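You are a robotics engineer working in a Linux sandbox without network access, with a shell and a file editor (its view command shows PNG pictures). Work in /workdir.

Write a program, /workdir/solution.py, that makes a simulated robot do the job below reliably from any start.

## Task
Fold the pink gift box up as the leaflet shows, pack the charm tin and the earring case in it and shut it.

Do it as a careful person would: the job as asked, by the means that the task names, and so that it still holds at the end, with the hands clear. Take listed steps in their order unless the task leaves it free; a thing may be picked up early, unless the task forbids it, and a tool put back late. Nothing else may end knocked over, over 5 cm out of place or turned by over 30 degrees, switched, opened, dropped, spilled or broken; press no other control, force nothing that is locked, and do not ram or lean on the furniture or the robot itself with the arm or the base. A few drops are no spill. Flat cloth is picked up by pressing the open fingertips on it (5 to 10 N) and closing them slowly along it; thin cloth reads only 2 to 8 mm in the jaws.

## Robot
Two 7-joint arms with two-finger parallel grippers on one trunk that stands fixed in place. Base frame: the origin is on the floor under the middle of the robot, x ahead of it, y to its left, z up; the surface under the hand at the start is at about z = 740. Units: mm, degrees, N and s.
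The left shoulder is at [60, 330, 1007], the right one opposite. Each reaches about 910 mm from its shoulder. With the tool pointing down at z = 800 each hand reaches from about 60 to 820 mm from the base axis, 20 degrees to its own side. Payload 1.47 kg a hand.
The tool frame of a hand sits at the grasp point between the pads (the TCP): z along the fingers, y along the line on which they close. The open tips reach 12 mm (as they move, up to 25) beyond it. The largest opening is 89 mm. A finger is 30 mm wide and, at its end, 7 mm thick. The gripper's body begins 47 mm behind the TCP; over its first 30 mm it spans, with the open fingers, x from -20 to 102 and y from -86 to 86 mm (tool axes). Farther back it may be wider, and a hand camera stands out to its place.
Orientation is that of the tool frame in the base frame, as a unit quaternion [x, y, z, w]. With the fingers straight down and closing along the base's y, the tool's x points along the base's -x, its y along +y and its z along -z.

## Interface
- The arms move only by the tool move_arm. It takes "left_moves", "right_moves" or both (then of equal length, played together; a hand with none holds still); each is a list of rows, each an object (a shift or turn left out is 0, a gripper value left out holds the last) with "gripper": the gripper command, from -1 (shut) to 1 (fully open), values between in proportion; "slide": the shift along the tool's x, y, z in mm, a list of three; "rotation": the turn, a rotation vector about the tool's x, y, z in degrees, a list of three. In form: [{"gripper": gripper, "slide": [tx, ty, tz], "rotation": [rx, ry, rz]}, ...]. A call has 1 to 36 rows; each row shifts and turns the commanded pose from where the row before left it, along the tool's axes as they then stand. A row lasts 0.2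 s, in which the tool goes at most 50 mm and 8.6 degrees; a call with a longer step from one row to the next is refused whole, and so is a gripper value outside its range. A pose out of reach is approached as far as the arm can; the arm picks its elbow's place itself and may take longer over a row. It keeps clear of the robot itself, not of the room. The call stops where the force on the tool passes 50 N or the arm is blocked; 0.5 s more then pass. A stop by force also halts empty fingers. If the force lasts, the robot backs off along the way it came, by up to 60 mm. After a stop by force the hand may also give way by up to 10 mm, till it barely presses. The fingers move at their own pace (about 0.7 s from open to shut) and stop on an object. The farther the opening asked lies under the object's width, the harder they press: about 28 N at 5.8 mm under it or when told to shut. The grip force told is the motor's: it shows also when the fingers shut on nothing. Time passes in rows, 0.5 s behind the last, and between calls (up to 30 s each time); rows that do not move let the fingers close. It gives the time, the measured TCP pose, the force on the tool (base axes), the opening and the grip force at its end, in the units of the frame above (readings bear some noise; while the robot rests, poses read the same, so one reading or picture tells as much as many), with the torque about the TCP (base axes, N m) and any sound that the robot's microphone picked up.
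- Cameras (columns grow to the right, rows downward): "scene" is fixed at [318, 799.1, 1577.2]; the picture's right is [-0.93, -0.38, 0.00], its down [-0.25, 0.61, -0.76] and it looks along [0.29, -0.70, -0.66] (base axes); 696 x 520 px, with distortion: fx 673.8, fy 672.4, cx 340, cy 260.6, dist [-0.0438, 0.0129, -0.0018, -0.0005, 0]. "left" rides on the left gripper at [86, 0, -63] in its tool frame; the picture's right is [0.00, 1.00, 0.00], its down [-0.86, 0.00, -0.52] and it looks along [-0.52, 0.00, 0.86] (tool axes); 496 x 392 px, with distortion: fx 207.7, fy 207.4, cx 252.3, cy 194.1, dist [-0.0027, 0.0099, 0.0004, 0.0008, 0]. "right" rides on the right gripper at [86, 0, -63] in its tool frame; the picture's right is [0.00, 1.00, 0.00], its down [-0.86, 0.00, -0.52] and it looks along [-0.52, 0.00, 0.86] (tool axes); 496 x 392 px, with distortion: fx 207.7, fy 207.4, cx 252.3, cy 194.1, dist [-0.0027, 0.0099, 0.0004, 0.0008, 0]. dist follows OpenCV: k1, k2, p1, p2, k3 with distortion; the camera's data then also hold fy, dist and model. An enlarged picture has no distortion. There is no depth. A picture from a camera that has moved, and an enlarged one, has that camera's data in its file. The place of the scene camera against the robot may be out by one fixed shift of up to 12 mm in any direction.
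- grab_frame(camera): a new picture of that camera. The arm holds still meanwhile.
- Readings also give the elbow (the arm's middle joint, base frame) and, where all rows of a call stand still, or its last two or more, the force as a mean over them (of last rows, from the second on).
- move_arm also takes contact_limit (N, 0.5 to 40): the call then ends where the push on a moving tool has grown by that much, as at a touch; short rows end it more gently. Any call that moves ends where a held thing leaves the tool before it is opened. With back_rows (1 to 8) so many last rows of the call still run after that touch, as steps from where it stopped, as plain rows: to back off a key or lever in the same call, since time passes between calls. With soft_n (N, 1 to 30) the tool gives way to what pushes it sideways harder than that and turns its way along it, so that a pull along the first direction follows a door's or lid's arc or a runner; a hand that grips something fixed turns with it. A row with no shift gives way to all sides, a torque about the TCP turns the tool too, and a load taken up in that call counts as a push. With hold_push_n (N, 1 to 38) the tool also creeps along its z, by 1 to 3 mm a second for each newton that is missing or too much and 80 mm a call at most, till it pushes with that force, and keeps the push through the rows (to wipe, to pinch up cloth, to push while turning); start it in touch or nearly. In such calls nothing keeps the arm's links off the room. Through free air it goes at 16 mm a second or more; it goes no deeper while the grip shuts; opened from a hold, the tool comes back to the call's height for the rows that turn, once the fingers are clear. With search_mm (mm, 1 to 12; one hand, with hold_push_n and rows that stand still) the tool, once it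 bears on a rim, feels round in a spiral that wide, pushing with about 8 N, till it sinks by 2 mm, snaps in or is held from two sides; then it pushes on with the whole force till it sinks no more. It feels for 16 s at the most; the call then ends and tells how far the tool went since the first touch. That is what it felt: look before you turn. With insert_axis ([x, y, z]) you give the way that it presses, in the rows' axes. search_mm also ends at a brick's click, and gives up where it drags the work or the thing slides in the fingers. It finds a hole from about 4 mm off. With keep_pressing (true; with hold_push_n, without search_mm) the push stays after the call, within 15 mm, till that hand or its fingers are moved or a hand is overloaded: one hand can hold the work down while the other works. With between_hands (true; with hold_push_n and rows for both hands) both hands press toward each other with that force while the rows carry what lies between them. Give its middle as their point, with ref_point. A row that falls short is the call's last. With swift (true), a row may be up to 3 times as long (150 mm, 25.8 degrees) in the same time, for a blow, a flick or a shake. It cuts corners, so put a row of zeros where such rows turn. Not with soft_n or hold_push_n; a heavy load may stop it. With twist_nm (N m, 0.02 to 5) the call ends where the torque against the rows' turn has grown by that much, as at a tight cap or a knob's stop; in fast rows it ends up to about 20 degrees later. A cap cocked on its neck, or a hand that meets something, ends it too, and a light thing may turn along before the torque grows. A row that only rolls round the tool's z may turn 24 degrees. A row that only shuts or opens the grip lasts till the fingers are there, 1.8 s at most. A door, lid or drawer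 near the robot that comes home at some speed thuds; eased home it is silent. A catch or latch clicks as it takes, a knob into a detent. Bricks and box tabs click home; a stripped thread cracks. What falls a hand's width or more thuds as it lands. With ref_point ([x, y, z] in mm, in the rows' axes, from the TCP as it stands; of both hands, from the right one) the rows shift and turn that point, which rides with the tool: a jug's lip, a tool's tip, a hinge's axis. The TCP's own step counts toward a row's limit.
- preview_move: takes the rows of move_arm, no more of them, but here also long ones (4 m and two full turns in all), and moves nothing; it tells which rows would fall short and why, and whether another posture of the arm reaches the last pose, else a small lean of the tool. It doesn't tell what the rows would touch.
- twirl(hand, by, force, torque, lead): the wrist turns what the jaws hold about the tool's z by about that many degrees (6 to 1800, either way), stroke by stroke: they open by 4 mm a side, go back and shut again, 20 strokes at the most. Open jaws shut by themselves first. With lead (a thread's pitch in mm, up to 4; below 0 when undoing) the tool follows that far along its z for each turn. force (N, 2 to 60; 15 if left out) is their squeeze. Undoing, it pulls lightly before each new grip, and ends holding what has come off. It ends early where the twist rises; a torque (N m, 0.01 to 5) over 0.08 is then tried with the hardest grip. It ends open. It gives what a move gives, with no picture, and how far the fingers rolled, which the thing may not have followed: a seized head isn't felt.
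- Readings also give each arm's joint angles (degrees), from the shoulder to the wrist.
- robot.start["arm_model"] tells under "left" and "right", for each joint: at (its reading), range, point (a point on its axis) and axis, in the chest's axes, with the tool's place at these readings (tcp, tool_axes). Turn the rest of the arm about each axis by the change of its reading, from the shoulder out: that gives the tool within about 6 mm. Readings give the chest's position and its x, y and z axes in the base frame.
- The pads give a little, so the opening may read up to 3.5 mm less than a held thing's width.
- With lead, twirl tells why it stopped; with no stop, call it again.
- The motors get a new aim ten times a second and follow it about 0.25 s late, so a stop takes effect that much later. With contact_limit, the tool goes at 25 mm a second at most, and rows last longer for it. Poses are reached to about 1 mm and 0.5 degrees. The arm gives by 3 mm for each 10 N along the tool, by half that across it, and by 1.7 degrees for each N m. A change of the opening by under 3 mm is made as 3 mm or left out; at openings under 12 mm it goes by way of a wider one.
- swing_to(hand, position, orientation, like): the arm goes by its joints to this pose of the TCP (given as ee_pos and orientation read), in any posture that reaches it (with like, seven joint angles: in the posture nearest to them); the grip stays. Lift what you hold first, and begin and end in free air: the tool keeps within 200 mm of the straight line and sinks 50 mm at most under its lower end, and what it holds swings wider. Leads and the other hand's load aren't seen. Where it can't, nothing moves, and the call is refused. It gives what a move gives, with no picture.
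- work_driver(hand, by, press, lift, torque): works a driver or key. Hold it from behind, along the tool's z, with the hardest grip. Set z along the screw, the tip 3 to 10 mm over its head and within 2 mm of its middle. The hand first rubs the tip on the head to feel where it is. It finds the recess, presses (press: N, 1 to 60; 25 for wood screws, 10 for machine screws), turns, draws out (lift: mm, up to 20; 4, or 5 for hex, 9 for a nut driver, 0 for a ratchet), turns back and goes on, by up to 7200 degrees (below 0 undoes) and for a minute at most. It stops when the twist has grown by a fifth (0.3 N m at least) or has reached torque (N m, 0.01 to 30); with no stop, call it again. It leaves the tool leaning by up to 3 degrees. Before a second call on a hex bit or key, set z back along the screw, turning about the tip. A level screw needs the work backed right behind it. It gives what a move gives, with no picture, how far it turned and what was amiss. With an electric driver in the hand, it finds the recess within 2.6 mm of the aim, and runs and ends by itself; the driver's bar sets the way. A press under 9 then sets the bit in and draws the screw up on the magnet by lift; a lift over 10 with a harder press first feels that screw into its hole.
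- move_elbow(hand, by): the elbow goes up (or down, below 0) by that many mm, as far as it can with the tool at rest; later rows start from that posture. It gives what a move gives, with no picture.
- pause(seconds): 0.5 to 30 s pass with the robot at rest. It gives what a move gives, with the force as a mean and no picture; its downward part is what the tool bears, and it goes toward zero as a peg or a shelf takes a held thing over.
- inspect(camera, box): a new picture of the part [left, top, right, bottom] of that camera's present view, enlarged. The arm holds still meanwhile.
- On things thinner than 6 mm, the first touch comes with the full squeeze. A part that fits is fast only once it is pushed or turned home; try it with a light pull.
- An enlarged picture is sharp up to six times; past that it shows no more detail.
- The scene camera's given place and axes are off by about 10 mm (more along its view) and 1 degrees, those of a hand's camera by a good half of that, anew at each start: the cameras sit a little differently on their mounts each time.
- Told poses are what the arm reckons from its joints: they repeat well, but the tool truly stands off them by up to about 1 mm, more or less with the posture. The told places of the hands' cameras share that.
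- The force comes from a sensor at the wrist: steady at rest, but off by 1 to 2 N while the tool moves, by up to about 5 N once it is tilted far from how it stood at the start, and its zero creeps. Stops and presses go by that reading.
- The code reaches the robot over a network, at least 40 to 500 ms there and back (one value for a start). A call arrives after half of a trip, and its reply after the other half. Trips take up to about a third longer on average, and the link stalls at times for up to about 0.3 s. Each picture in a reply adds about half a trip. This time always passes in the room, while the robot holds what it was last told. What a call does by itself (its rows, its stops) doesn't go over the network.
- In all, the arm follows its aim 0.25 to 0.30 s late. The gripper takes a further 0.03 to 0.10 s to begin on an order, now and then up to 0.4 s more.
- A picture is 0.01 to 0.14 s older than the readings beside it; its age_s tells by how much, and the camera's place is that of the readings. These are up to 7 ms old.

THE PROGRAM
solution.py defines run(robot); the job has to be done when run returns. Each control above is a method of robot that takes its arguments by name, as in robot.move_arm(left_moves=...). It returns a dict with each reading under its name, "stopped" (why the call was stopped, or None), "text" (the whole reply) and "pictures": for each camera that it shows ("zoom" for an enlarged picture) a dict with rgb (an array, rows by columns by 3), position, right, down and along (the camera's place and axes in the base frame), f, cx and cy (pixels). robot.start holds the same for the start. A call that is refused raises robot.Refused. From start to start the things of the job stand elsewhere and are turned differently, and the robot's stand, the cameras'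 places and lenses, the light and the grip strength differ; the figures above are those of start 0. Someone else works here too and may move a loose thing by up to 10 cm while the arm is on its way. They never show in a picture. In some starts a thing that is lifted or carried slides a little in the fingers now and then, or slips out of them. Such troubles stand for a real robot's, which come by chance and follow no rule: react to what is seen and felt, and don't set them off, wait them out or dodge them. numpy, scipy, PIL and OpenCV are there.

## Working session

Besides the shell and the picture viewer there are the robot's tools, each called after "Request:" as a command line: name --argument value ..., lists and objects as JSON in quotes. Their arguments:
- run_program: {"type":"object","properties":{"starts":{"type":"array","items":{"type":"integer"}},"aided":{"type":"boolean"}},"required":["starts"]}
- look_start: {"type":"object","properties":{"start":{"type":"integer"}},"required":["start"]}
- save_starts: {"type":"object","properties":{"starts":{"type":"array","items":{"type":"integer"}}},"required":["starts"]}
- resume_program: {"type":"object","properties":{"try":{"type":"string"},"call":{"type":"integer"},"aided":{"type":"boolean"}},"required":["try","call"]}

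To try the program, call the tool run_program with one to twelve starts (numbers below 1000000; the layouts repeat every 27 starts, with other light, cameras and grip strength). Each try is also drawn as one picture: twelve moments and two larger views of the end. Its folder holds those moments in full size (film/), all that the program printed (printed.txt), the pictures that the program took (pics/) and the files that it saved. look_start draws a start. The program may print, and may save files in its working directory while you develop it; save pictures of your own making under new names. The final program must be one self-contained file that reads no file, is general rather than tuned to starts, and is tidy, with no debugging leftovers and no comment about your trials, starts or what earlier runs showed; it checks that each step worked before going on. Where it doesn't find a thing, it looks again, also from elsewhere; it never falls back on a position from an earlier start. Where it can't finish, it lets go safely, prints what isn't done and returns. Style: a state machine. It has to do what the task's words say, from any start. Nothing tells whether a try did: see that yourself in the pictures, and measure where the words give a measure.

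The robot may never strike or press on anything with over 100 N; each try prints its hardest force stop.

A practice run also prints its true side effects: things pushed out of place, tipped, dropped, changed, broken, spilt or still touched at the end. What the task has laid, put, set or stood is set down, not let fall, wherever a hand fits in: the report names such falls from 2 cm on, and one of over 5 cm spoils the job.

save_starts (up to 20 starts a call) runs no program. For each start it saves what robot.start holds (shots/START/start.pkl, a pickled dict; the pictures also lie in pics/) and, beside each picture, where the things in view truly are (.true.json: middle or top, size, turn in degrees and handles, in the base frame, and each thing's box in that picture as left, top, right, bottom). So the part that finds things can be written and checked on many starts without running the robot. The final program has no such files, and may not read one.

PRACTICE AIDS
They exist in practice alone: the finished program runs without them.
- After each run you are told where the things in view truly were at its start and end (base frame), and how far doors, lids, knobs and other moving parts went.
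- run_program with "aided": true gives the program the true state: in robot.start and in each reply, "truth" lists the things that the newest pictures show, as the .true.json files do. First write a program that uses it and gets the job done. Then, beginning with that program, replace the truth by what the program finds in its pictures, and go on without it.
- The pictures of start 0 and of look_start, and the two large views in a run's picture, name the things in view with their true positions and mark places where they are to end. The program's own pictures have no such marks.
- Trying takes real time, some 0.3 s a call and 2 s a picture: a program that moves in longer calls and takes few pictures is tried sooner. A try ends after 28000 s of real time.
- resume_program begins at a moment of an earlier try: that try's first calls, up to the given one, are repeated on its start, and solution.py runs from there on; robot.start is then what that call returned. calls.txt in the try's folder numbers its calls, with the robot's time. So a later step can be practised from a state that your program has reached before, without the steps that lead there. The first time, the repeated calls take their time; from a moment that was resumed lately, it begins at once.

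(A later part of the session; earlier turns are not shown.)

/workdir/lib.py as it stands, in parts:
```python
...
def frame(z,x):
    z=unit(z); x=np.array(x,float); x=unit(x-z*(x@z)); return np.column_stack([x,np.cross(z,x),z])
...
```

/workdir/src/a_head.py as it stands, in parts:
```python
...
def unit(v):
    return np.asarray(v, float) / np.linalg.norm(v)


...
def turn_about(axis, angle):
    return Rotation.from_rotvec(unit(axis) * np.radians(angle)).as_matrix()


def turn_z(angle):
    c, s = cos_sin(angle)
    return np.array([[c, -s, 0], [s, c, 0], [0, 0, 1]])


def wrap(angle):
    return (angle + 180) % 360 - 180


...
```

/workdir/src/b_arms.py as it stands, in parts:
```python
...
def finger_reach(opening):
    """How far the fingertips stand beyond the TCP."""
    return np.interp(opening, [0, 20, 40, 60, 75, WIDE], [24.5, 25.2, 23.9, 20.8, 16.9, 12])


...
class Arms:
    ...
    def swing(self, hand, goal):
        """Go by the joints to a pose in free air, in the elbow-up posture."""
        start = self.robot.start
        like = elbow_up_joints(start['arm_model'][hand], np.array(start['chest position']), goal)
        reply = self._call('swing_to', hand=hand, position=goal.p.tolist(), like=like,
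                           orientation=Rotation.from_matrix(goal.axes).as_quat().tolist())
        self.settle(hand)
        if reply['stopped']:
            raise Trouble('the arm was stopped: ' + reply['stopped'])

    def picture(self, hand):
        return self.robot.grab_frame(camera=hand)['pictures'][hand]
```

View /workdir/my/mos.png

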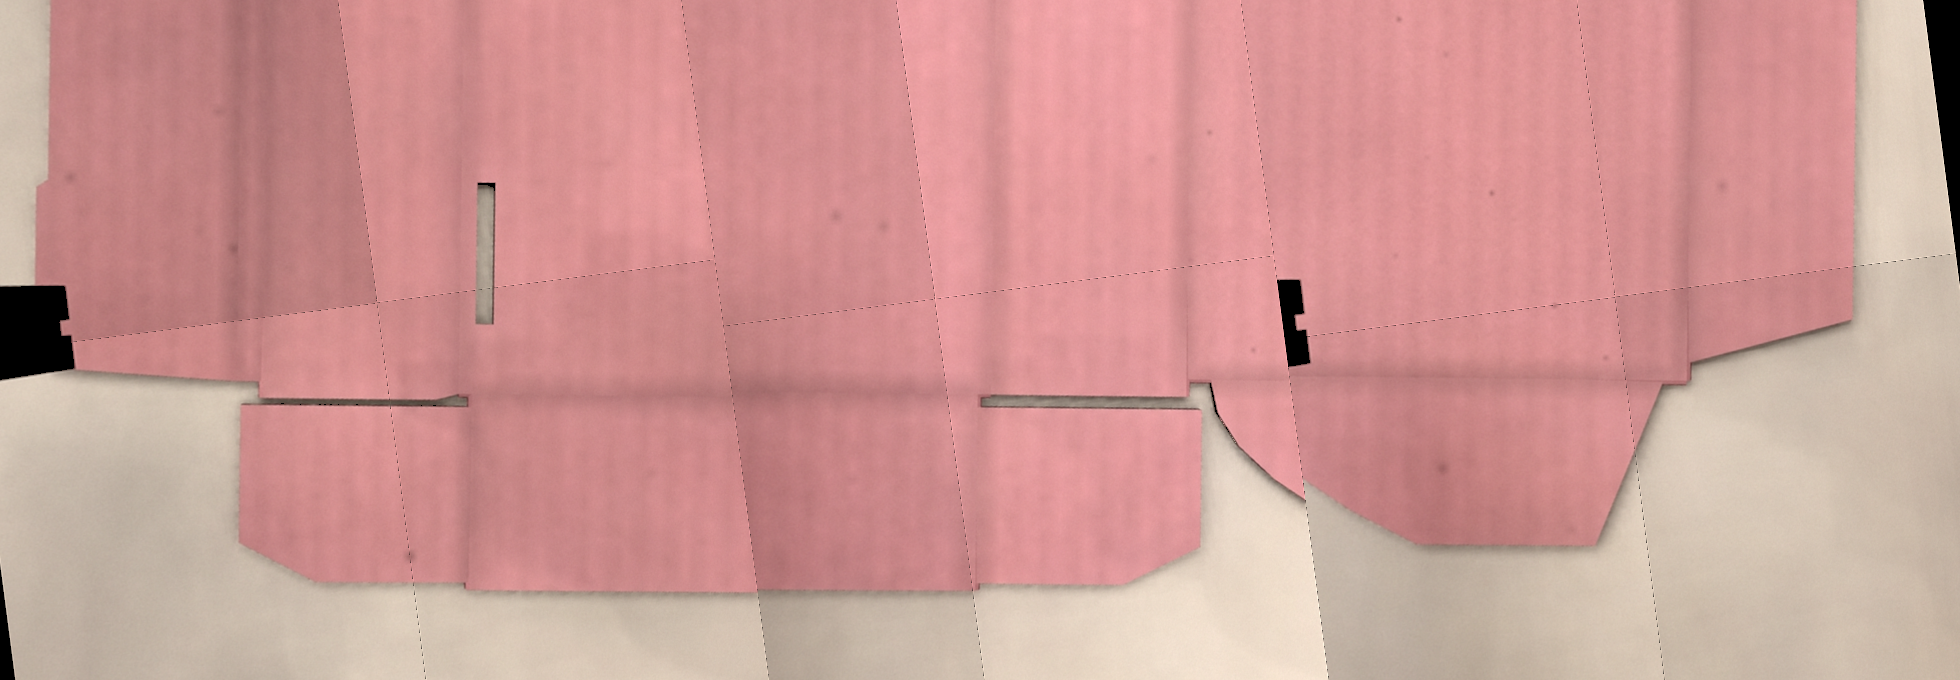

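```bash
cd /workdir; cat > src/c_box.py <<'E'
# ----------------------------------------------------------------------------------- the box

CARD = 2.7
HALF_WIDTH, HALF_DEPTH, WALL = 81.45, 66.5, 51.15
EAR_HINGE, WALL_TOP, INNER_WALL, LID, FLAP = 63.15, 6.75, 49.6, 122.95, 43.5
WING_HINGE, WING_MIDDLE, WING = 77.05, 194.0, 43.0
SIDE = {RIGHT: 1, LEFT: -1}
Panel = namedtuple('Panel', 'parent hinge outward outline')


def _panels():
    """The panels of the flat blank, each after the one that it is hinged to."""
    def both_halves(*corners):
        return np.array(corners + tuple((-x, y) for x, y in corners[::-1]), float)

    front, back = -HALF_DEPTH - WALL, HALF_DEPTH + WALL
    inner, flap = front - WALL_TOP, back + LID
    panels = {
        'base': Panel(None, X, X, both_halves((HALF_WIDTH, -HALF_DEPTH), (HALF_WIDTH, HALF_DEPTH))),
        'front wall': Panel('base', -Y * HALF_DEPTH, -Y, both_halves((83, front), (83, -HALF_DEPTH))),
        'wall top': Panel('front wall', Y * front, -Y, both_halves((78, inner), (78, front))),
        'inner wall': Panel('wall top', Y * inner, -Y, both_halves(
            (27, -174), (28, -177.5), (62, -177.5), (63, -174), (76, -174), (78, inner))),
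        'back wall': Panel('base', Y * HALF_DEPTH, Y, both_halves((HALF_WIDTH, HALF_DEPTH), (HALF_WIDTH, back))),
        'lid': Panel('back wall', Y * back, Y, both_halves((WING_HINGE, back), (WING_HINGE, flap))),
        'flap': Panel('lid', Y * flap, Y, both_halves((71.5, flap), (60.5, flap + FLAP)))}
    side = np.array([(HALF_WIDTH, -EAR_HINGE), (132.8, -EAR_HINGE), (132.8, EAR_HINGE), (HALF_WIDTH, EAR_HINGE)])
    ear = np.array([(84.3, EAR_HINGE), (131, EAR_HINGE), (131, 102), (121, 121), (84.3, 121)])
    wing = np.array([(WING_HINGE, 122.5), (85, 124), (94, 129.5), (104, 141), (120, 172), (120, 217),
                     (WING_HINGE, 233.5)])
    for name, x in SIDE.items():
        panels[name + ' side'] = Panel('base', X * x * HALF_WIDTH, X * x, side * (x, 1))
        panels[name + ' wing'] = Panel('lid', X * x * WING_HINGE, X * x, wing * (x, 1))
        for end, y in (('front', -1), ('back', 1)):
            panels[f'{name} {end} ear'] = Panel(name + ' side', Y * y * EAR_HINGE, Y * y, ear * (x, y))
    return panels


PANELS = _panels()


class Box:
    """Where the box stands and how far each of its panels is folded."""

    def __init__(self, x, y, yaw, folds=None):
        self.x, self.y, self.yaw = x, y, yaw
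        self.folds = dict(folds or dict.fromkeys(PANELS, 0.0))
        self.origin, self.axes = np.array([x, y, TABLE]), turn_z(yaw)

    def moved(self, dx=0, dy=0, turn=0):
        return Box(self.x + dx, self.y + dy, wrap(self.yaw + turn), self.folds)

    def folded(self, folds):
        return Box(self.x, self.y, self.yaw, {**self.folds, **folds})

    def place(self, points):
        return self.origin + np.asarray(points, float) @ self.axes.T

    def local(self, points):
        return (np.asarray(points, float) - self.origin) @ self.axes

    def pose(self, tip, axes, opening=SHUT):
        """The tool's pose with its fingertips at `tip`; both are given in the box frame."""
        axes = self.axes @ axes
        return Pose(self.place(tip) - axes[:, 2] * finger_reach(opening), axes, opening)

    def frames(self):
        """For each panel, the turn and shift that take points of the flat blank to their places."""
        frames = {None: (self.axes, self.origin)}
        for name, panel in PANELS.items():
            turn, shift = frames[panel.parent]
            own = turn_about((panel.outward[1], -panel.outward[0], 0), self.folds[name])
            hinge = panel.hinge + Z * CARD / 2
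            frames[name] = turn @ own, shift + turn @ (hinge - own @ hinge)
        del frames[None]
        return frames

    def faces(self, eye):
        """For each panel, the corners of the face that is turned toward `eye`, flat and in place."""
        faces = {}
        for name, (turn, shift) in self.frames().items():
            outline = PANELS[name].outline
            inner_face = (eye - shift) @ turn[:, 2] > CARD / 2
            flat = np.column_stack([outline, np.full(len(outline), CARD * inner_face)])
            faces[name] = flat, flat @ turn.T + shift
        return faces


E
cat > src/d_vision.py <<'E'
# ------------------------------------------------------------------------------------ vision

MAP_CORNER, MAP_SIZE, MAP_STEP = np.array([0.0, -760.0]), (380, 290), 4.0
FAR_LIMIT = 1010.0
PINK = 0.09


class View:
    """A picture in colours relative to the table's, with the camera that took it."""

    def __init__(self, camera, picture, mount=np.zeros(6)):
        self.camera, self.picture = camera, picture
        self.remount(mount)
        rgb = picture['rgb'].astype(np.float32)
        self.shape = rgb.shape[:2]
        xs, ys = np.meshgrid(np.arange(420, 800, 6.0), np.arange(-480, 450, 6.0))
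        seen = self.sample(rgb, self.project(np.stack([xs, ys, xs * 0 + TABLE], -1))).reshape(-1, 3)
        seen = seen[seen[:, 1] > 0]
        low, high = np.percentile(seen[:, 1], [75, 95]) if len(seen) else (0, 0)
        white = np.median(seen[(seen[:, 1] >= low) & (seen[:, 1] <= high)], axis=0) if len(seen) else 255
        self.colour = rgb / np.float32(white)
        red, green, blue = np.moveaxis(self.colour, -1, 0)
        self.pink = red - green
        self.lit = (self.colour.max(axis=-1) > 0.3).astype(np.float32)
        is_pink = (self.pink > PINK * np.maximum(red, 0.6) * 1.5) & (blue < red) & (blue > 0.75 * green)
        self.evidence = np.where(is_pink, 1, -self.lit).astype(np.float32)

    def remount(self, mount):
        """Correct the told camera by a turn (degrees) and a shift in its own axes."""
        told = np.column_stack([self.picture[axis] for axis in ('right', 'down', 'along')])
        self.axes = told @ Rotation.from_rotvec(np.radians(mount[:3])).as_matrix()
        self.eye = self.picture['position'] + told @ mount[3:]

    def project(self, points):
        """Pixels of points in the base frame; those far out of view land outside the picture."""
        local = (points - self.eye) @ self.axes
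        x, y = (np.clip(local[..., i] / np.maximum(local[..., 2], 1), -1.9, 1.9) for i in (0, 1))
        k1, k2, p1, p2, k3 = self.picture.get('dist', (0,) * 5)
        r2 = x * x + y * y
        gain = np.maximum(1 + r2 * (k1 + r2 * (k2 + r2 * k3)), 0.8)
        u = x * gain + 2 * p1 * x * y + p2 * (r2 + 2 * x * x)
        v = y * gain + 2 * p2 * x * y + p1 * (r2 + 2 * y * y)
        f = self.picture['f']
        return np.stack([self.picture['cx'] + f * u, self.picture['cy'] + self.picture.get('fy', f) * v], -1)

    @staticmethod
    def sample(image, pixels):
        return cv2.remap(image, pixels.astype(np.float32), None, cv2.INTER_LINEAR)

    def silhouette(self, polygons):
        mask = np.zeros(self.shape, np.uint8)
        for corners in polygons:
            cv2.fillPoly(mask, [np.round(self.project(corners) * 16).astype(np.int32)], 1, shift=4)
        return mask

    def agreement(self, box):
        """Pink pixels less other pixels within the box's silhouette."""
        mask = self.silhouette(placed for _, placed in box.faces(self.eye).values())
        return self.evidence[mask > 0].sum()


def map_points(height):
    """The points of a grid over the table; rows run along x and columns along y."""
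    columns, rows = np.meshgrid(np.arange(MAP_SIZE[0]), np.arange(MAP_SIZE[1]))
    return np.stack([MAP_CORNER[0] + rows * MAP_STEP, MAP_CORNER[1] + columns * MAP_STEP,
                     np.full(rows.shape, TABLE + height)], -1)


def locate(views, box, turns):
    """Shift the box, and turn it by one of `turns`, to where it covers the most pink."""
    grid = map_points(CARD)
    seen = np.clip(sum(view.sample(view.evidence, view.project(grid)) for view in views), -1, 1)
    seen[grid[..., 0] > FAR_LIMIT] = 0
    half, eye, best = 76, views[0].eye, (-np.inf, box)
    seen = np.pad(seen, half)
    for turn in turns:
        shadow = np.zeros((2 * half + 1,) * 2, np.float32)
        for _, placed in box.moved(turn=turn).faces(eye).values():
            cast = eye + (placed - eye) * ((TABLE + CARD - eye[2]) / (placed[:, 2:] - eye[2]))
            cells = (cast - box.origin)[:, 1::-1] / MAP_STEP + half
            cv2.fillPoly(shadow, [np.round(cells * 16).astype(np.int32)], 1, shift=4)
        _, score, _, (column, row) = cv2.minMaxLoc(cv2.matchTemplate(seen, shadow, cv2.TM_CCORR))
        if score / shadow.sum() > best[0]:
            x, y, _ = grid[row, column]
            best = score / shadow.sum(), box.moved(x - box.x, y - box.y, turn)
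    return best[1]


Edges = namedtuple('Edges', 'panel flat pixel normal found')


def find_edges(view, box, reach):
    """Points on the box's silhouette, and where pink ends within `reach` pixels of each."""
    faces = box.faces(view.eye)
    panel, flat, pixel, normal = [], [], [], []
    for index, (corners, placed) in enumerate(faces.values()):
        outline = view.project(placed)
        sense = np.sign(cv2.contourArea(outline.astype(np.float32), oriented=True))
        for i in range(len(corners)):
            along = outline[i] - outline[i - 1]
            count = int((np.linalg.norm(along) - 3) / 4)
            for part in (np.arange(count) + 1) / (count + 1):
                panel.append(index)
                flat.append(corners[i - 1] + (corners[i] - corners[i - 1]) * part)
                pixel.append(placed[i - 1] + (placed[i] - placed[i - 1]) * part)
                normal.append(sense * unit([along[1], -along[0]]))
    panel, flat, normal = np.array(panel, int), np.reshape(flat, (-1, 3)), np.reshape(normal, (-1, 2))
    pixel = view.project(np.reshape(pixel, (-1, 3)))
    if not len(pixel):
        return Edges(panel, flat, pixel, normal, panel > 0)

    def across(image, offsets, start=pixel):
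        return view.sample(image, start[:, None] + normal[:, None] * np.reshape(offsets, (1, -1, 1)))

    covered = view.silhouette(placed for _, placed in faces.values())
    free = ~across(covered, [2.5, 4, 6]).any(axis=1) & across(covered, [-1.5, -3]).all(axis=1)
    steps = np.arange(-reach, reach + 0.1, 0.5)
    inside, outside = across(view.pink, steps - 2), across(view.pink, steps + 2)
    drop = np.where((outside < 0.45 * inside) & (across(view.lit, steps + 4) > 0.9), inside - outside, 0)
    best = (drop * (1 - 0.3 * np.abs(steps) / reach)).argmax(axis=1)
    edge = pixel + normal * steps[best][:, None]
    near = np.arange(-2.75, 2.8, 0.5)
    for _ in range(2):
        slope = np.maximum(across(view.pink, near - 0.5, edge) - across(view.pink, near + 0.5, edge), 0) ** 2
        edge = edge + normal * (slope @ near / (slope.sum(axis=1) + 1e-9))[:, None]
    found = drop.max(axis=1) > PINK
    keep = free & (found | (across(view.lit, [-3, 4]).min(axis=1) > 0.9))
    return Edges(panel[keep], flat[keep], edge[keep], normal[keep], found[keep])


def edge_errors(view, frames, edges):
    turns, shifts = (np.array(part)[edges.panel] for part in zip(*frames.values()))
    placed = np.einsum('nij,nj->ni', turns.reshape(-1, 3, 3), edges.flat) + shifts.reshape(-1, 3)
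    return ((view.project(placed) - edges.pixel) * edges.normal).sum(axis=1)


def fit(views, box, free=(), mounts=None, reaches=(10, 5, 3, 2)):
    """Fit the box's place, the folds named in `free` and any camera `mounts` to the edges seen.

    Gives the box and the share of its visible silhouette that lies on an edge."""
    cameras = sorted({view.camera for view in views}) if mounts is not None else []
    spread = np.array([30.0] * 3 + [8.0] * len(free) + [0.7, 0.7, 0.7, 5, 5, 10] * len(cameras))
    values = np.concatenate([np.zeros(3 + len(free))] + [mounts[camera] for camera in cameras])

    def apply(values):
        for camera, mount in zip(cameras, values[3 + len(free):].reshape(-1, 6)):
            mounts[camera] = mount.copy()
        for view in views if cameras else ():
            view.remount(mounts[view.camera])
        return box.moved(*values[:3]).folded({n: box.folds[n] + v for n, v in zip(free, values[3:])})

    def errors(values):
        frames = apply(values).frames()
        return np.concatenate([edge_errors(view, frames, seen) for view, seen in zip(views, edges)])

    for reach in reaches:
        edges = [find_edges(view, apply(values), reach) for view in views]
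        found = np.concatenate([seen.found for seen in edges])
        for _ in range(3):
            error = errors(values)
            slope = np.array([errors(values + nudge) - error for nudge in np.eye(len(values)) * 0.01]).T / 0.01
            weighted = slope.T * found / (1 + (error / (0.25 * reach)) ** 2) ** 2
            values = values - np.linalg.solve(weighted @ slope + np.diag(spread ** -2),
                                              weighted @ error + values / spread ** 2)
    on_edge = found & (np.abs(errors(values)) < 1.2)
    return apply(values), on_edge.sum() / max(len(on_edge), 40)


def read_fold(view, box, name):
    """The angle of a fold that suits the picture; where several do, that nearest the one expected."""
    angles = np.arange(0, 121, 5.0)
    scores = [view.agreement(box.folded({name: angle})) for angle in angles]
    return angles[np.argmax(scores - 1.5 * np.abs(angles - box.folds[name]))]


E
cat > dev.py <<'E'
import pickle,json,time,glob
for f in sorted(glob.glob('/workdir/src/[a-d]_*.py')): exec(open(f).read())
np.set_printoptions(precision=2,suppress=True,linewidth=160)
def overlay(v,box,k=2,edges=True):
    im=cv2.resize(v.picture['rgb'],None,fx=k,fy=k,interpolation=cv2.INTER_CUBIC)
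    S=lambda p:np.round(((p+0.5)*k-0.5)*16).astype(np.int32)
    for _,pl in box.faces(v.eye).values(): cv2.polylines(im,[S(v.project(pl))],True,(0,0,255),1,cv2.LINE_AA,4)
    if edges:
        e=find_edges(v,box,2)
        for p,f in zip(e.pixel,e.found): cv2.circle(im,tuple(int(x) for x in S(p)),24,(0,200,0) if f else (255,0,0),-1,cv2.LINE_AA,4)
    return im
def sheet(ims,name,cols=3):
    h,w=ims[0].shape[:2]; ims=[cv2.resize(i,(w,h)) for i in ims]+[np.zeros_like(ims[0])]*(-len(ims)%cols)
    cv2.imwrite('/workdir/my/'+name,np.vstack([np.hstack(ims[i:i+cols]) for i in range(0,len(ims),cols)])[:,:,::-1])
def truth(s):
    T={}
    for c in('scene','left','right'):
        for t in json.load(open(f'/workdir/shots/{s}/pics/000_{c}.true.json'))['things']: T[t['name']]=t
    return T
E
cat > t1.py <<'E'
from dev import *
D=pickle.load(open('data/cal1.pkl','rb'))
V=[View(d[0],d[1]) for d in D if d[1]['f']<300]
t=time.time()
b=locate(V[:6],Box(500,0,0),np.arange(0,360,5)); print(b.x,b.y,b.yaw,time.time()-t)
M={h:np.zeros(6) for h in HANDS}
b,q=fit(V[:6],b,mounts=M,reaches=(14,10,5,3,2)); print(b.x,b.y,b.yaw,q,M,time.time()-t)
for v in V:
    v.remount(M[v.camera]); c,q=fit([v],b); print(v.camera,np.array([c.x-b.x,c.y-b.y,c.yaw-b.yaw,q]))
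M2={k:v.copy() for k,v in M.items()}
b2,q=fit(V,b,mounts=M2); print(b2.x,b2.y,b2.yaw,q,M2)
pickle.dump((b2.x,b2.y,b2.yaw,M2),open('data/m1.pk','wb'))
sheet([overlay(v,b2) for v in (V[0],V[4])],'ov.png',2)
E
python3 t1.py
```

```text
528.0 24.0 -95 0.5092971324920654
529.1816236246576 27.076085825421192 -97.03630668512888 0.9353233830845771 {'left': array([ 0.12,  0.17,  1.06, -4.84,  1.96,  3.68]), 'right': array([ 0.74,  0.13, -0.72,  3.81, -2.42, -8.66])} 1.4145402908325195
left [ 0.17 -0.1   0.01  0.95]
left [-0.18 -0.01 -0.01  0.94]
left [ 0.15  0.08 -0.03  0.91]
right [-0.53  0.17 -0.02  0.97]
right [-0.26  0.05  0.01  0.93]
right [ 0.05 -0.04  0.04  0.92]
right [ 0.15 -0.01 -0.04  0.86]
right [ 0.28  0.15 -0.09  0.84]
right [-0.79  0.32 -0.09  0.78]
529.1809816394932 27.32492647847528 -97.15813887025931 0.9112694300518135 {'left': array([ 0.11,  0.12,  1.17, -4.79,  1.84,  3.59]), 'right': array([ 0.85,  0.2 , -0.59,  3.01, -1.75, -8.34])}
```

View /workdir/my/ov.png

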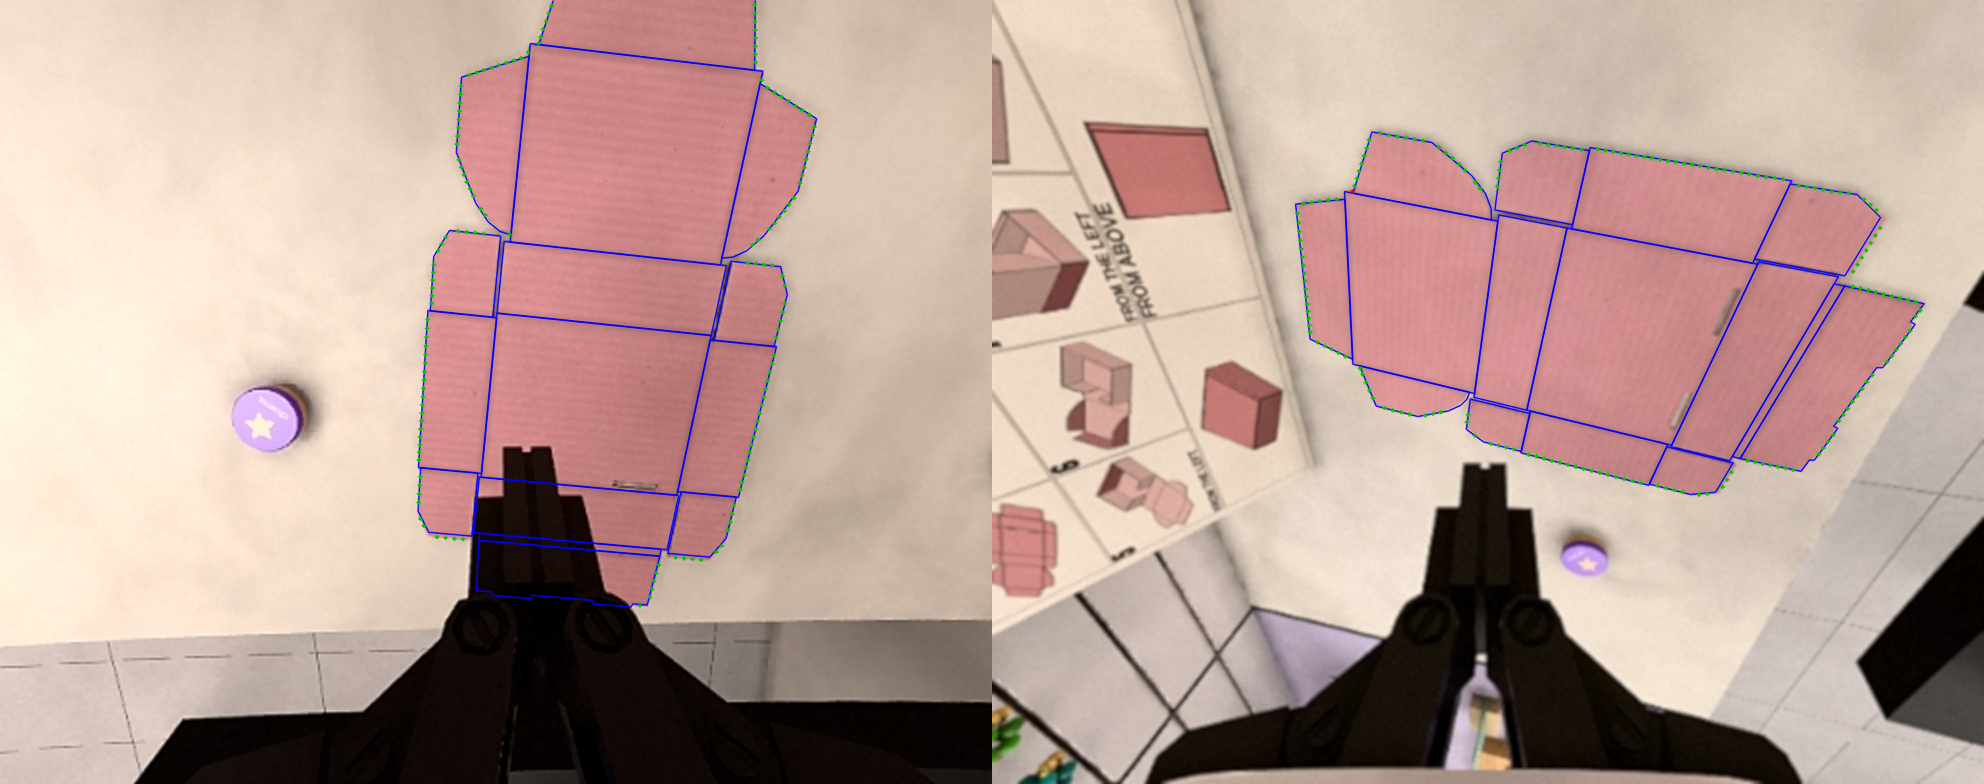

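```bash
cd /workdir; cat > t2.py <<'E'
from dev import *
D=pickle.load(open('data/cal1.pkl','rb'))
x,y,yaw,M=pickle.load(open('data/m1.pk','rb')); b=Box(x,y,yaw)
res=0.125
def mosaic(i0,yr):
    full=View('right',D[i0][1],M['right']); c,_=fit([full],b)
    xs=np.arange(20,140,res); ys=np.arange(*yr,res); YY,XX=np.meshgrid(ys,xs)
    P=c.place(np.stack([XX,YY,XX*0+CARD],-1)); acc=np.zeros(XX.shape+(3,),np.uint8)
    for d in D[i0+1:i0+5]:
        v=View('right',d[1]); told=np.column_stack([d[1][a] for a in('right','down','along')])
        v.axes,v.eye=full.axes,full.eye
        im=v.sample(d[1]['rgb'],v.project(P)); m=(im.sum(2)>0)&(acc.sum(2)==0); m=cv2.erode(m.astype(np.uint8),np.ones((2,2)))>0; acc[m]=im[m]
    for n,p in PANELS.items():
        q=np.stack([(p.outline[:,1]-ys[0])/res,(p.outline[:,0]-xs[0])/res],1)
        cv2.polylines(acc,[np.round(q*16).astype(np.int32)],True,(0,0,255),1,cv2.LINE_AA,4)
    for t in range(-200,300,10):
        cv2.putText(acc,str(t),(int((t-ys[0])/res),acc.shape[0]-14),0,0.5,(0,100,0)); cv2.line(acc,(int((t-ys[0])/res),acc.shape[0]-10),(int((t-ys[0])/res),acc.shape[0]),(0,100,0))
        cv2.putText(acc,str(t),(12,int((t-xs[0])/res)),0,0.5,(0,100,0)); cv2.line(acc,(0,int((t-xs[0])/res)),(10,int((t-xs[0])/res)),(0,100,0))
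    return acc
cv2.imwrite('my/mos1.png',mosaic(6,(-190,-20))[:,:,::-1])
cv2.imwrite('my/mos2.png',np.hstack([mosaic(11,(55,126)),mosaic(16,(126,290))])[:,:,::-1])
E
python3 t2.py
```

```text
(no output)
```

View /workdir/my/mos1.png

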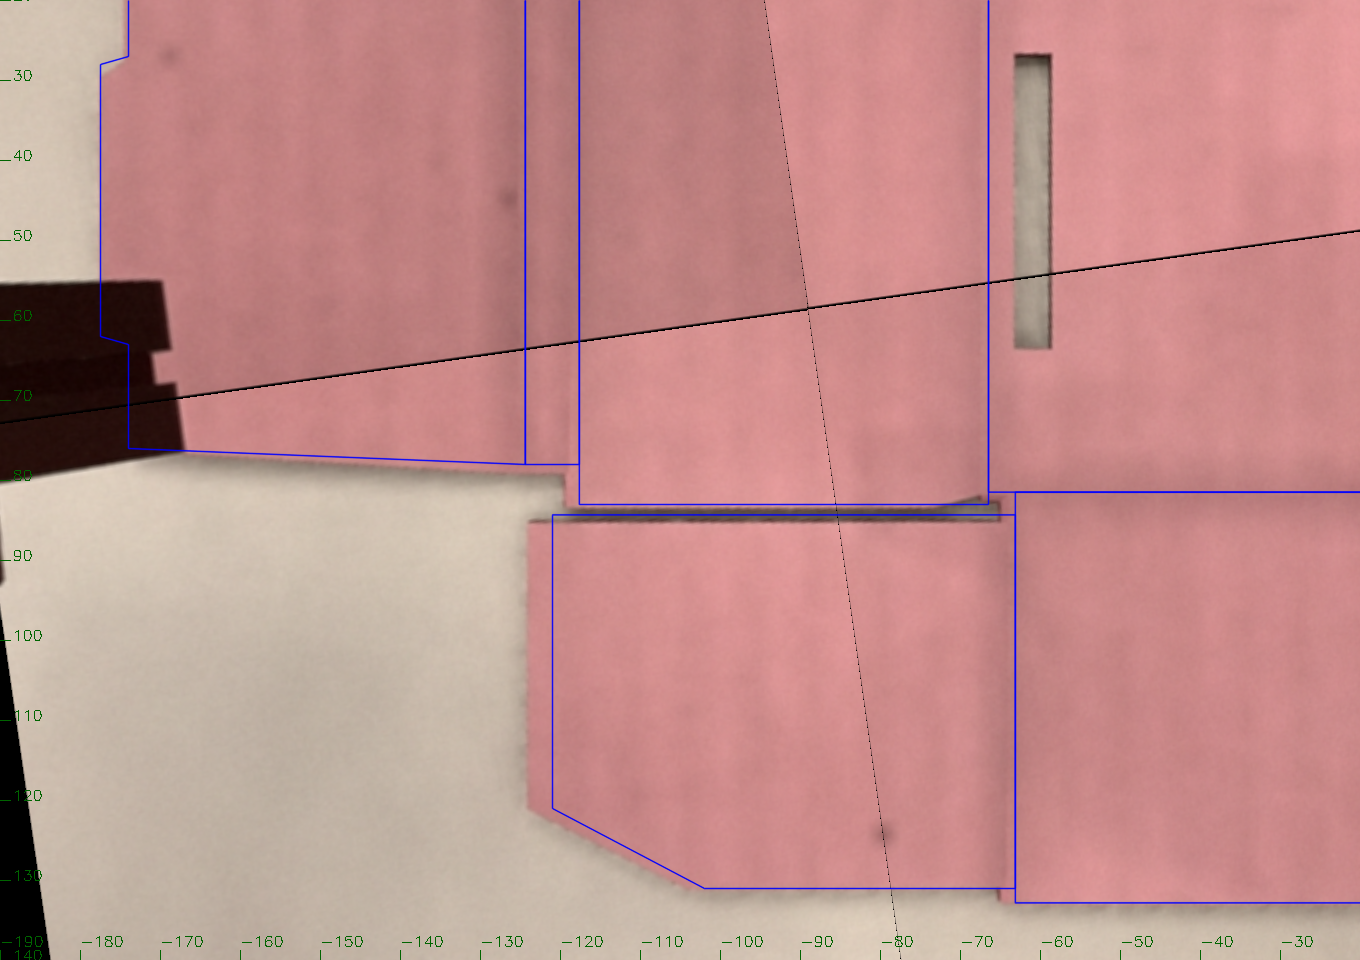

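View /workdir/my/mos2.png

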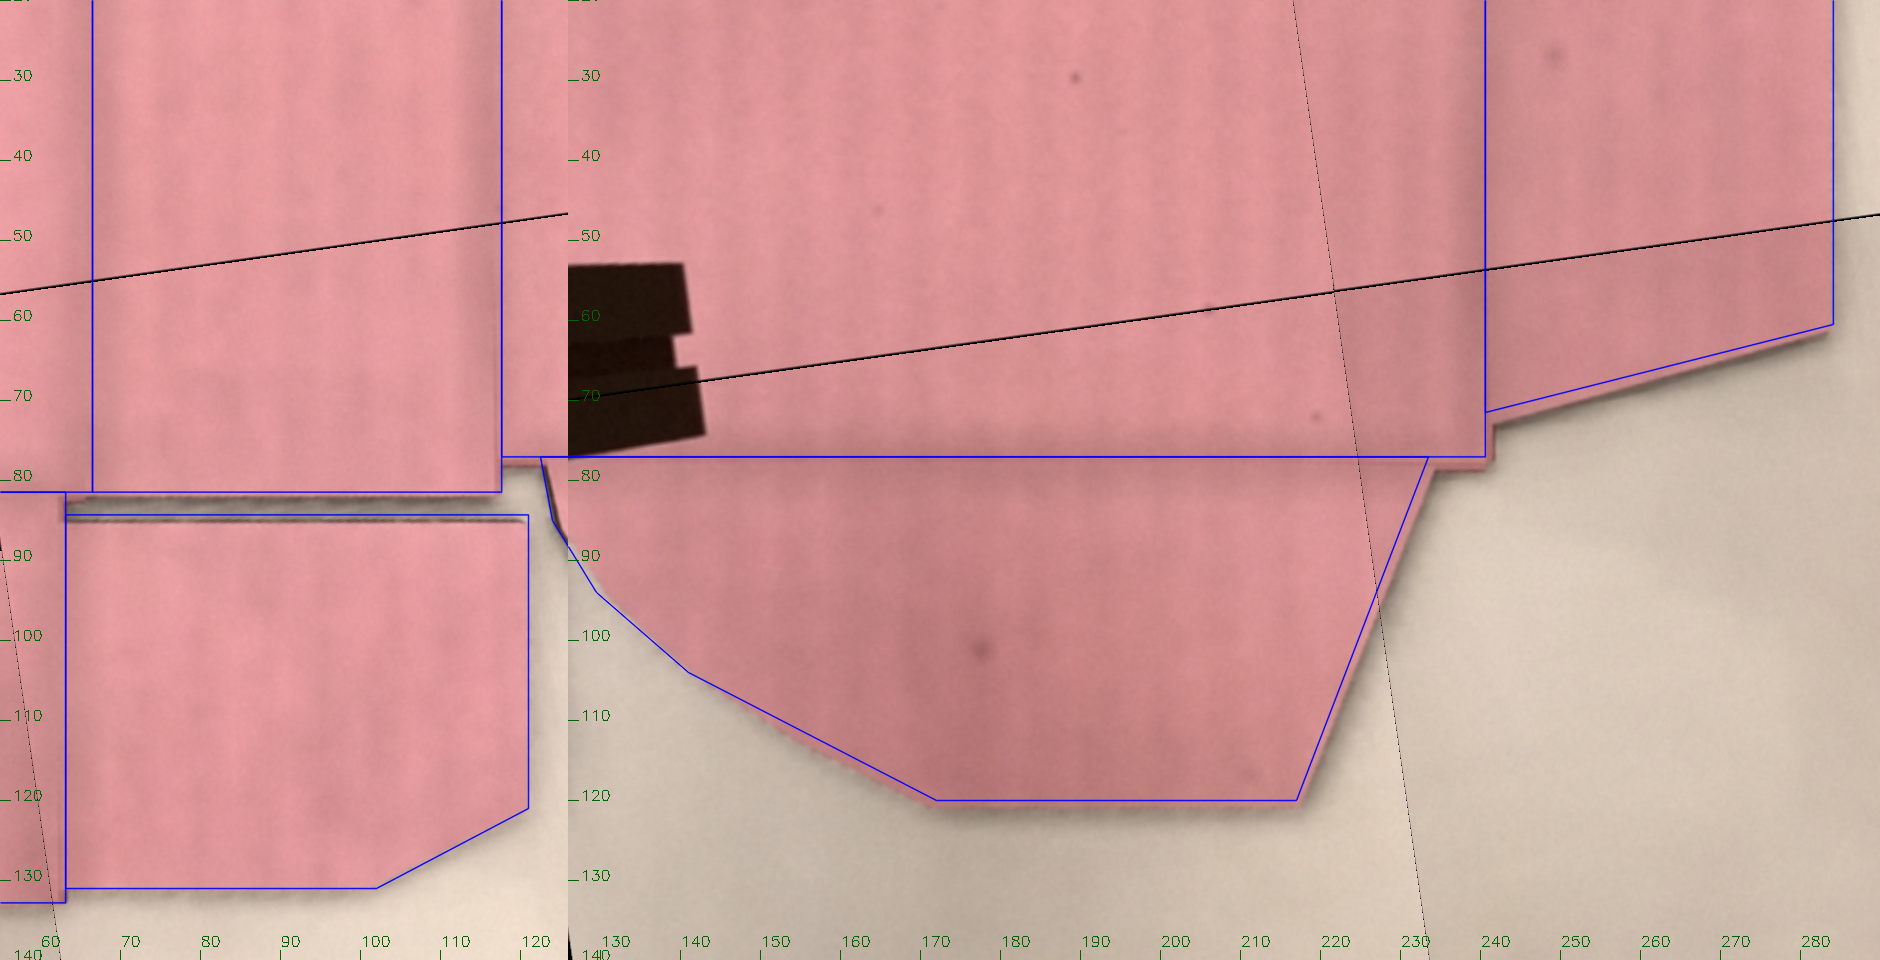

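```bash
cd /workdir; cat > t3.py <<'E'
from dev import *
from collections import defaultdict
A=defaultdict(list);S={}
for s in range(27):
    T=truth(s); b=T['pink gift box']; B=Box(*b['centre'][:2],b['yaw'])
    print(s,b['centre'][:2],b['yaw'],T.get('charm tin',{}).get('centre'),T.get('earring case',{}).get('centre'))
    for n,t in T.items():
        if 'centre' in t and 'now' in t: A[n].append(B.local(t['centre'])); S[n]={k:v for k,v in t.items() if k in('size',)}
for n in sorted(A): print(n,len(A[n]),np.mean(A[n],0),S[n])
print(T['pink gift box left front ear'])
E
python3 t3.py
```

```text
0 [689.0, 12.0] 39.0 [753.0, 349.0, 748.0] [634.0, -217.0, 748.0]
1 [537.0, -32.0] -117.0 [664.0, 202.0, 748.0] [655.0, -305.0, 748.0]
2 [580.0, -91.0] -76.0 [467.0, 352.0, 748.0] [590.0, -328.0, 748.0]
3 [506.0, 16.0] -86.0 [467.0, 224.0, 748.0] [488.0, -201.0, 748.0]
4 [585.0, -58.0] -126.0 [488.0, 204.0, 748.0] [591.0, -318.0, 748.0]
5 [500.0, -112.0] -72.0 [533.0, 123.0, 748.0] [409.0, -348.0, 748.0]
6 [555.0, 91.0] -121.0 [622.0, 329.0, 748.0] [485.0, -234.0, 748.0]
7 [647.0, -49.0] 37.0 [617.0, 275.0, 748.0] [487.0, -289.0, 748.0]
8 [541.0, 51.0] -48.0 [441.0, 264.0, 748.0] [473.0, -269.0, 748.0]
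9 [551.0, 3.0] 29.0 [619.0, 283.0, 748.0] [666.0, -266.0, 748.0]
10 [503.0, 11.0] -97.0 [488.0, 207.0, 748.0] [537.0, -240.0, 748.0]
11 [554.0, 40.0] -73.0 [560.0, 310.0, 748.0] [579.0, -214.0, 748.0]
12 [576.0, -115.0] -87.0 [709.0, 208.0, 748.0] [617.0, -404.0, 748.0]
13 [460.0, -52.0] -76.0 [513.0, 204.0, 748.0] [527.0, -331.0, 748.0]
14 [548.0, 218.0] -151.0 [729.0, 436.0, 748.0] [643.0, -162.0, 748.0]
15 [503.0, 45.0] -117.0 [514.0, 266.0, 748.0] [449.0, -184.0, 748.0]
16 [497.0, 69.0] 81.0 [507.0, 309.0, 748.0] [503.0, -259.0, 748.0]
17 [583.0, -24.0] 101.0 [611.0, 208.0, 748.0] [658.0, -305.0, 748.0]
18 [541.0, 60.0] -72.0 [542.0, 332.0, 748.0] [461.0, -260.0, 748.0]
19 [508.0, -231.0] 101.0 [513.0, 83.0, 748.0] [510.0, -455.0, 748.0]
20 [524.0, -97.0] -127.0 [531.0, 212.0, 748.0] [513.0, -324.0, 748.0]
21 [529.0, 27.0] -97.0 [531.0, 275.0, 748.0] [484.0, -339.0, 748.0]
22 [579.0, 7.0] -118.0 [659.0, 333.0, 748.0] [596.0, -252.0, 748.0]
23 [552.0, 80.0] -93.0 [572.0, 283.0, 748.0] [591.0, -127.0, 748.0]
24 [496.0, 67.0] -100.0 [588.0, 272.0, 748.0] [495.0, -144.0, 748.0]
25 [568.0, -69.0] -83.0 [517.0, 131.0, 748.0] [722.0, -265.0, 748.0]
26 [551.0, 48.0] -75.0 [589.0, 274.0, 748.0] [536.0, -209.0, 748.0]
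pink gift box back wall 26 [ 0.07 92.36  1.  ] {}
pink gift box front wall 25 [ -0.04 -92.12   1.  ] {}
pink gift box inner wall 22 [   0.02 -149.65    1.  ] {}
pink gift box left back ear 24 [-107.05   91.9     1.  ] {}
pink gift box left front ear 24 [-107.09  -92.33    1.  ] {}
pink gift box left lid wing 16 [-96.04 182.23   1.  ] {}
pink gift box left side 25 [-107.21   -0.01    1.  ] {}
pink gift box lid 18 [ -0.05 179.38   1.  ] {}
pink gift box lid flap 7 [  0.25 261.76   1.  ] {}
pink gift box right back ear 26 [107.02  91.75   1.  ] {}
pink gift box right front ear 24 [106.95 -92.49   1.  ] {}
pink gift box right lid wing 18 [ 96.04 182.16   1.  ] {}
pink gift box right side 25 [107.13   0.07   1.  ] {}
pink gift box wall top 24 [  -0.07 -121.05    1.  ] {}
{'name': 'pink gift box left front ear', 'centre': [433.0, 126.0, 741.0], 'handles': [[414.0, 110.0, 741.0]], 'moves': 'turns', 'axis': [-0.27, 0.96, 0.0], 'pivot': [461.0, 135.0, 741.0], 'now': -0.0, 'shut_open': [90.0, 0.0], 'box': [398, 97, 437, 145]}
```

```bash
cd /workdir; python3 - <<'E'
s=open('src/c_box.py').read()
a=s.index("    front, back = -HALF"); b=s.index("    return panels")
s=s[:a]+'''    front, back = -HALF_DEPTH - WALL, HALF_DEPTH + WALL
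    inner, flap = front - WALL_TOP, back + LID
    panels = {
        'base': Panel(None, X, X, both_halves((HALF_WIDTH, -HALF_DEPTH), (HALF_WIDTH, HALF_DEPTH))),
        'front wall': Panel('base', -Y * HALF_DEPTH, -Y, both_halves((82.8, front - 1), (82.8, -HALF_DEPTH))),
        'wall top': Panel('front wall', Y * front, -Y, both_halves((78.7, inner), (78.7, front))),
        'inner wall': Panel('wall top', Y * inner, -Y, both_halves(
            (27, -174), (29, -177), (61, -177), (63, -174), (75.5, -174), (78.7, inner))),
        'back wall': Panel('base', Y * HALF_DEPTH, Y, both_halves((HALF_WIDTH, HALF_DEPTH), (HALF_WIDTH, back))),
        'lid': Panel('back wall', Y * back, Y, both_halves((77.7, back), (77.7, flap + 1))),
        'flap': Panel('lid', Y * flap, Y, both_halves((72.5, flap), (61, flap + FLAP)))}
    side = np.array([(HALF_WIDTH, -64), (132.7, -64), (132.7, 64), (HALF_WIDTH, 64)])
    ears = {end: np.array([(84.7, EAR_HINGE), (131, EAR_HINGE), (131, tip - 19.5), (121, tip), (84.7, tip)]) * (1, y)
            for end, y, tip in (('front', -1, 123), ('back', 1, 121.8))}
    wing = np.array([(WING_HINGE, 123.5), (85, 125), (94, 130.5), (104, 141), (110, 150.5), (120.2, 171),
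                     (120.2, 217.5), (WING_HINGE, 234.5)])
    for name, x in SIDE.items():
        panels[name + ' side'] = Panel('base', X * x * HALF_WIDTH, X * x, side * (x, 1))
        panels[name + ' wing'] = Panel('lid', X * x * WING_HINGE, X * x, wing * (x, 1))
        for end, y in (('front', -1), ('back', 1)):
            panels[f'{name} {end} ear'] = Panel(name + ' side', Y * y * EAR_HINGE, Y * y, ears[end] * (x, 1))
'''+s[b:]
open('src/c_box.py','w').write(s)
E
cat > t4.py <<'E'
from dev import *
from collections import defaultdict
D=pickle.load(open('data/cal1.pkl','rb'))
x,y,yaw,M=pickle.load(open('data/m1.pk','rb')); b=Box(x,y,yaw)
V=[View(d[0],d[1]) for d in D if d[1]['f']<300]
b,q=fit(V,b,mounts=M); print(b.x,b.y,b.yaw,q,M)
pickle.dump((b.x,b.y,b.yaw,M),open('data/m1.pk','wb'))
R=defaultdict(list); names=list(PANELS)
for v in V:
    c,q=fit([v],b); print(np.array([c.x-b.x,c.y-b.y,c.yaw-b.yaw,q]))
    e=find_edges(v,c,3)
    for k,f,p,ok in zip(e.panel,e.flat,e.pixel,e.found):
        if not ok: continue
        d=v.axes@[(p[0]-v.picture['cx'])/v.picture['f'],(p[1]-v.picture['cy'])/v.picture['fy'],1]
        P=c.local(v.eye+d*(TABLE+CARD-v.eye[2])/d[2]); P[:2]+=f[:2]-c.local(v.eye+(lambda d:d*(TABLE+CARD-v.eye[2])/d[2])(v.axes@[*((v.project(c.place(f))-[v.picture['cx'],v.picture['cy']])/[v.picture['f'],v.picture['fy']]),1]))[:2]
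        o=PANELS[names[k]].outline; best=min(range(len(o)),key=lambda i:np.linalg.norm(f[:2]-o[i])+np.linalg.norm(f[:2]-o[i-1])-np.linalg.norm(o[i]-o[i-1]))
        t=unit(o[best]-o[best-1]); n=np.array([t[1],-t[0]]); n*=np.sign(n@(f[:2]-o.mean(0))); mid=(o[best]+o[best-1])/2
        R[(names[k].replace('left ','').replace('right ',''),round(abs(mid[0])),round(mid[1]))].append(n@(P[:2]-f[:2]))
for k in sorted(R): print(k,len(R[k]),round(np.median(R[k]),2),round(np.std(R[k]),2))
E
python3 t4.py
```

```text
528.6468003616814 27.360111513622975 -97.15839006132998 0.9980404964075767 {'left': array([ 0.21,  0.18,  1.16, -5.15,  2.44,  3.58]), 'right': array([ 0.85,  0.2 , -0.59,  2.97, -1.91, -8.41])}
[-0.   -0.11  0.02  1.  ]
[-0.01  0.   -0.02  1.  ]
[ 0.11 -0.02 -0.01  1.  ]
[0.17 0.07 0.04 1.  ]
[-0.1  -0.03  0.04  1.  ]
[0.21 0.02 0.03 1.  ]
[ 0.46 -0.16 -0.    1.  ]
[-0.14  0.22  0.03  0.99]
[-0.34  0.08 -0.06  0.99]
('back ear', 85, 92) 2 -0.28 0.19
('back ear', 103, 122) 79 0.09 0.2
('back ear', 126, 112) 42 -0.21 0.29
('back ear', 131, 83) 87 -0.16 0.18
('flap', 0, 284) 125 -0.17 0.14
('flap', 67, 262) 95 -0.14 0.27
('front ear', 85, -93) 1 0.01 0.0
('front ear', 103, -123) 82 0.5 0.29
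('front ear', 126, -113) 42 -0.07 0.28
('front ear', 131, -83) 97 -0.22 0.23
('front wall', 0, -119) 2 0.28 0.46
('inner wall', 0, -174) 49 -0.14 0.25
('inner wall', 45, -177) 55 -0.1 0.3
('inner wall', 69, -174) 11 -0.17 0.28
('inner wall', 77, -149) 109 0.33 0.24
('lid', 0, 242) 6 0.59 0.57
('lid', 78, 180) 21 0.6 0.4
('side', 133, 0) 336 0.03 0.23
('wall top', 79, -121) 1 0.13 0.0
('wing', 81, 124) 5 -0.45 0.17
('wing', 90, 128) 6 -0.42 0.14
('wing', 99, 136) 24 -0.66 0.19
('wing', 99, 226) 99 0.18 0.22
('wing', 107, 146) 16 -0.77 0.16
('wing', 115, 161) 43 -0.27 0.23
('wing', 120, 194) 93 0.02 0.25
```

```bash
cd /workdir; python3 - <<'E'
s=open('src/c_box.py').read()
s=s.replace("('front', -1, 123)","('front', -1, 123.5)").replace("(85, 125), (94, 130.5), (104, 141), (110, 150.5), (120.2, 171)","(85, 125.5), (94, 131), (103.5, 141.5), (109.5, 151), (120.2, 171.3)").replace("78.7","79").replace("77.7","78.2")
open('src/c_box.py','w').write(s)
E
ls runs/025_start21 runs/034_start21 runs/042_start21/pics | head -60; cat runs/025_start21/printed.txt | cut -c1-220 | tail -50
```

```text
runs/025_start21:
calls.txt
film
film.png
pics
printed.txt
solution.py

runs/034_start21:
calls.txt
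film
film.png
pics
printed.txt
solution.py

runs/042_start21/pics:
000_left.json
000_left.png
000_right.json
000_right.png
000_scene.json
000_scene.png
007_left.json
007_left.png
010_left.json
010_left.png
014_left.json
014_left.png
019_right.json
019_right.png
023_right.json
023_right.png
027_right.json
027_right.png
031_right.json
031_right.png
032_zoom.json
032_zoom.png
033_zoom.json
033_zoom.png
034_zoom.json
034_zoom.png
035_zoom.json
035_zoom.png
038_right.json
038_right.png
039_zoom.json
039_zoom.png
040_zoom.json
040_zoom.png
041_zoom.json
041_zoom.png
042_zoom.json
042_zoom.png
046_right.json
046_right.png
047_zoom.json
047_zoom.png
048_zoom.json
6 hold l[-35.4 190.1  5.9] F[ 3.6 3.8 22.6] oF[ 0.3 0.2 -0.4] box(0,0,2) y-90 
9 lifted -1.5 r[112.1 194.3 28.3] F[10.1 -1.4 3.4] oF[ 0.4 1.5 23.9] box(-2,-1,2) y-90 RLW=42
12 swept r[ 55.1 193.8  7.6] F[ 3.7 -1.6 6. ] oF[ 0.3 1.6 24. ] box(-2,-1,2) y-90 RLW=172
13 free r[116.3 193.3 29.2] F[ 0.9 -0. -0.5] oF[ 0.  0.9 24.3] box(-2,-1,2) y-90 RLW=91
19 hold r[ 36.8 193.6  6.3] F[-2.5 1.9 23.2] oF[0.2 0.1 0.1] box(0,0,2) y-90 RLW=91
22 lifted -1.5 l[-111.9 194.3  30.5] F[-8.4 -2.2 3.9] oF[-1.  1.8 23.3] box(0,0,2) y-90 LLW=47 RLW=91
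25 swept l[-54.5 193.8  7.4] F[-2.6 -1.1 4.5] oF[-0.7 1.9 23.2] box(0,0,2) y-90 LLW=172 RLW=91
26 free l[-116.  193.7  30.2] F[0. 0.1 0.1] oF[-0.4 1.5 23.6] box(0,0,2) y-90 LLW=90 RLW=91
31 grip r[ 24.7 -63.4 25.5] F[ 0.4 -0.2 -0.1] oF[ 0.2 -0.1 0.1] box(0,0,2) y-90 LLW=90 RLW=91
32 turned r[ 24.9 -63.3 26.4] F[ 0.5 -0.3 -0.5] oF[-0.1 -0.3 -0.1] box(0,0,3) y0 LLW=90 RLW=90
38 hold r[ -0.6 164.7  3. ] F[ 3.7 3.3 23.2] oF[-0.2 -0.2 -0.1] box(0,0,2) y0 LLW=90 RLW=90
41 lifted -1.5 l[ -0.9 274.3 30.7] F[-2.5 9.4 5.5] oF[ 1.6 0.8 24.6] box(0,-1,2) y0 LLW=90 LF=47 RLW=90
44 swept l[ 0.7 240.9 30.2] F[0.5 3. 0.3] oF[ 1.5 1.1 24.7] box(0,-1,2) y0 LLW=90 LF=118 RLW=90
45 free l[ -0.4 296.2 19.5] F[-0.2 -0.2 0. ] oF[ 1.3 1. 24.9] box(0,-1,2) y0 LLW=90 LF=60 RLW=90
47 end box(-3,-4,2) y0 LLW=90 LF=60 RLW=90
```

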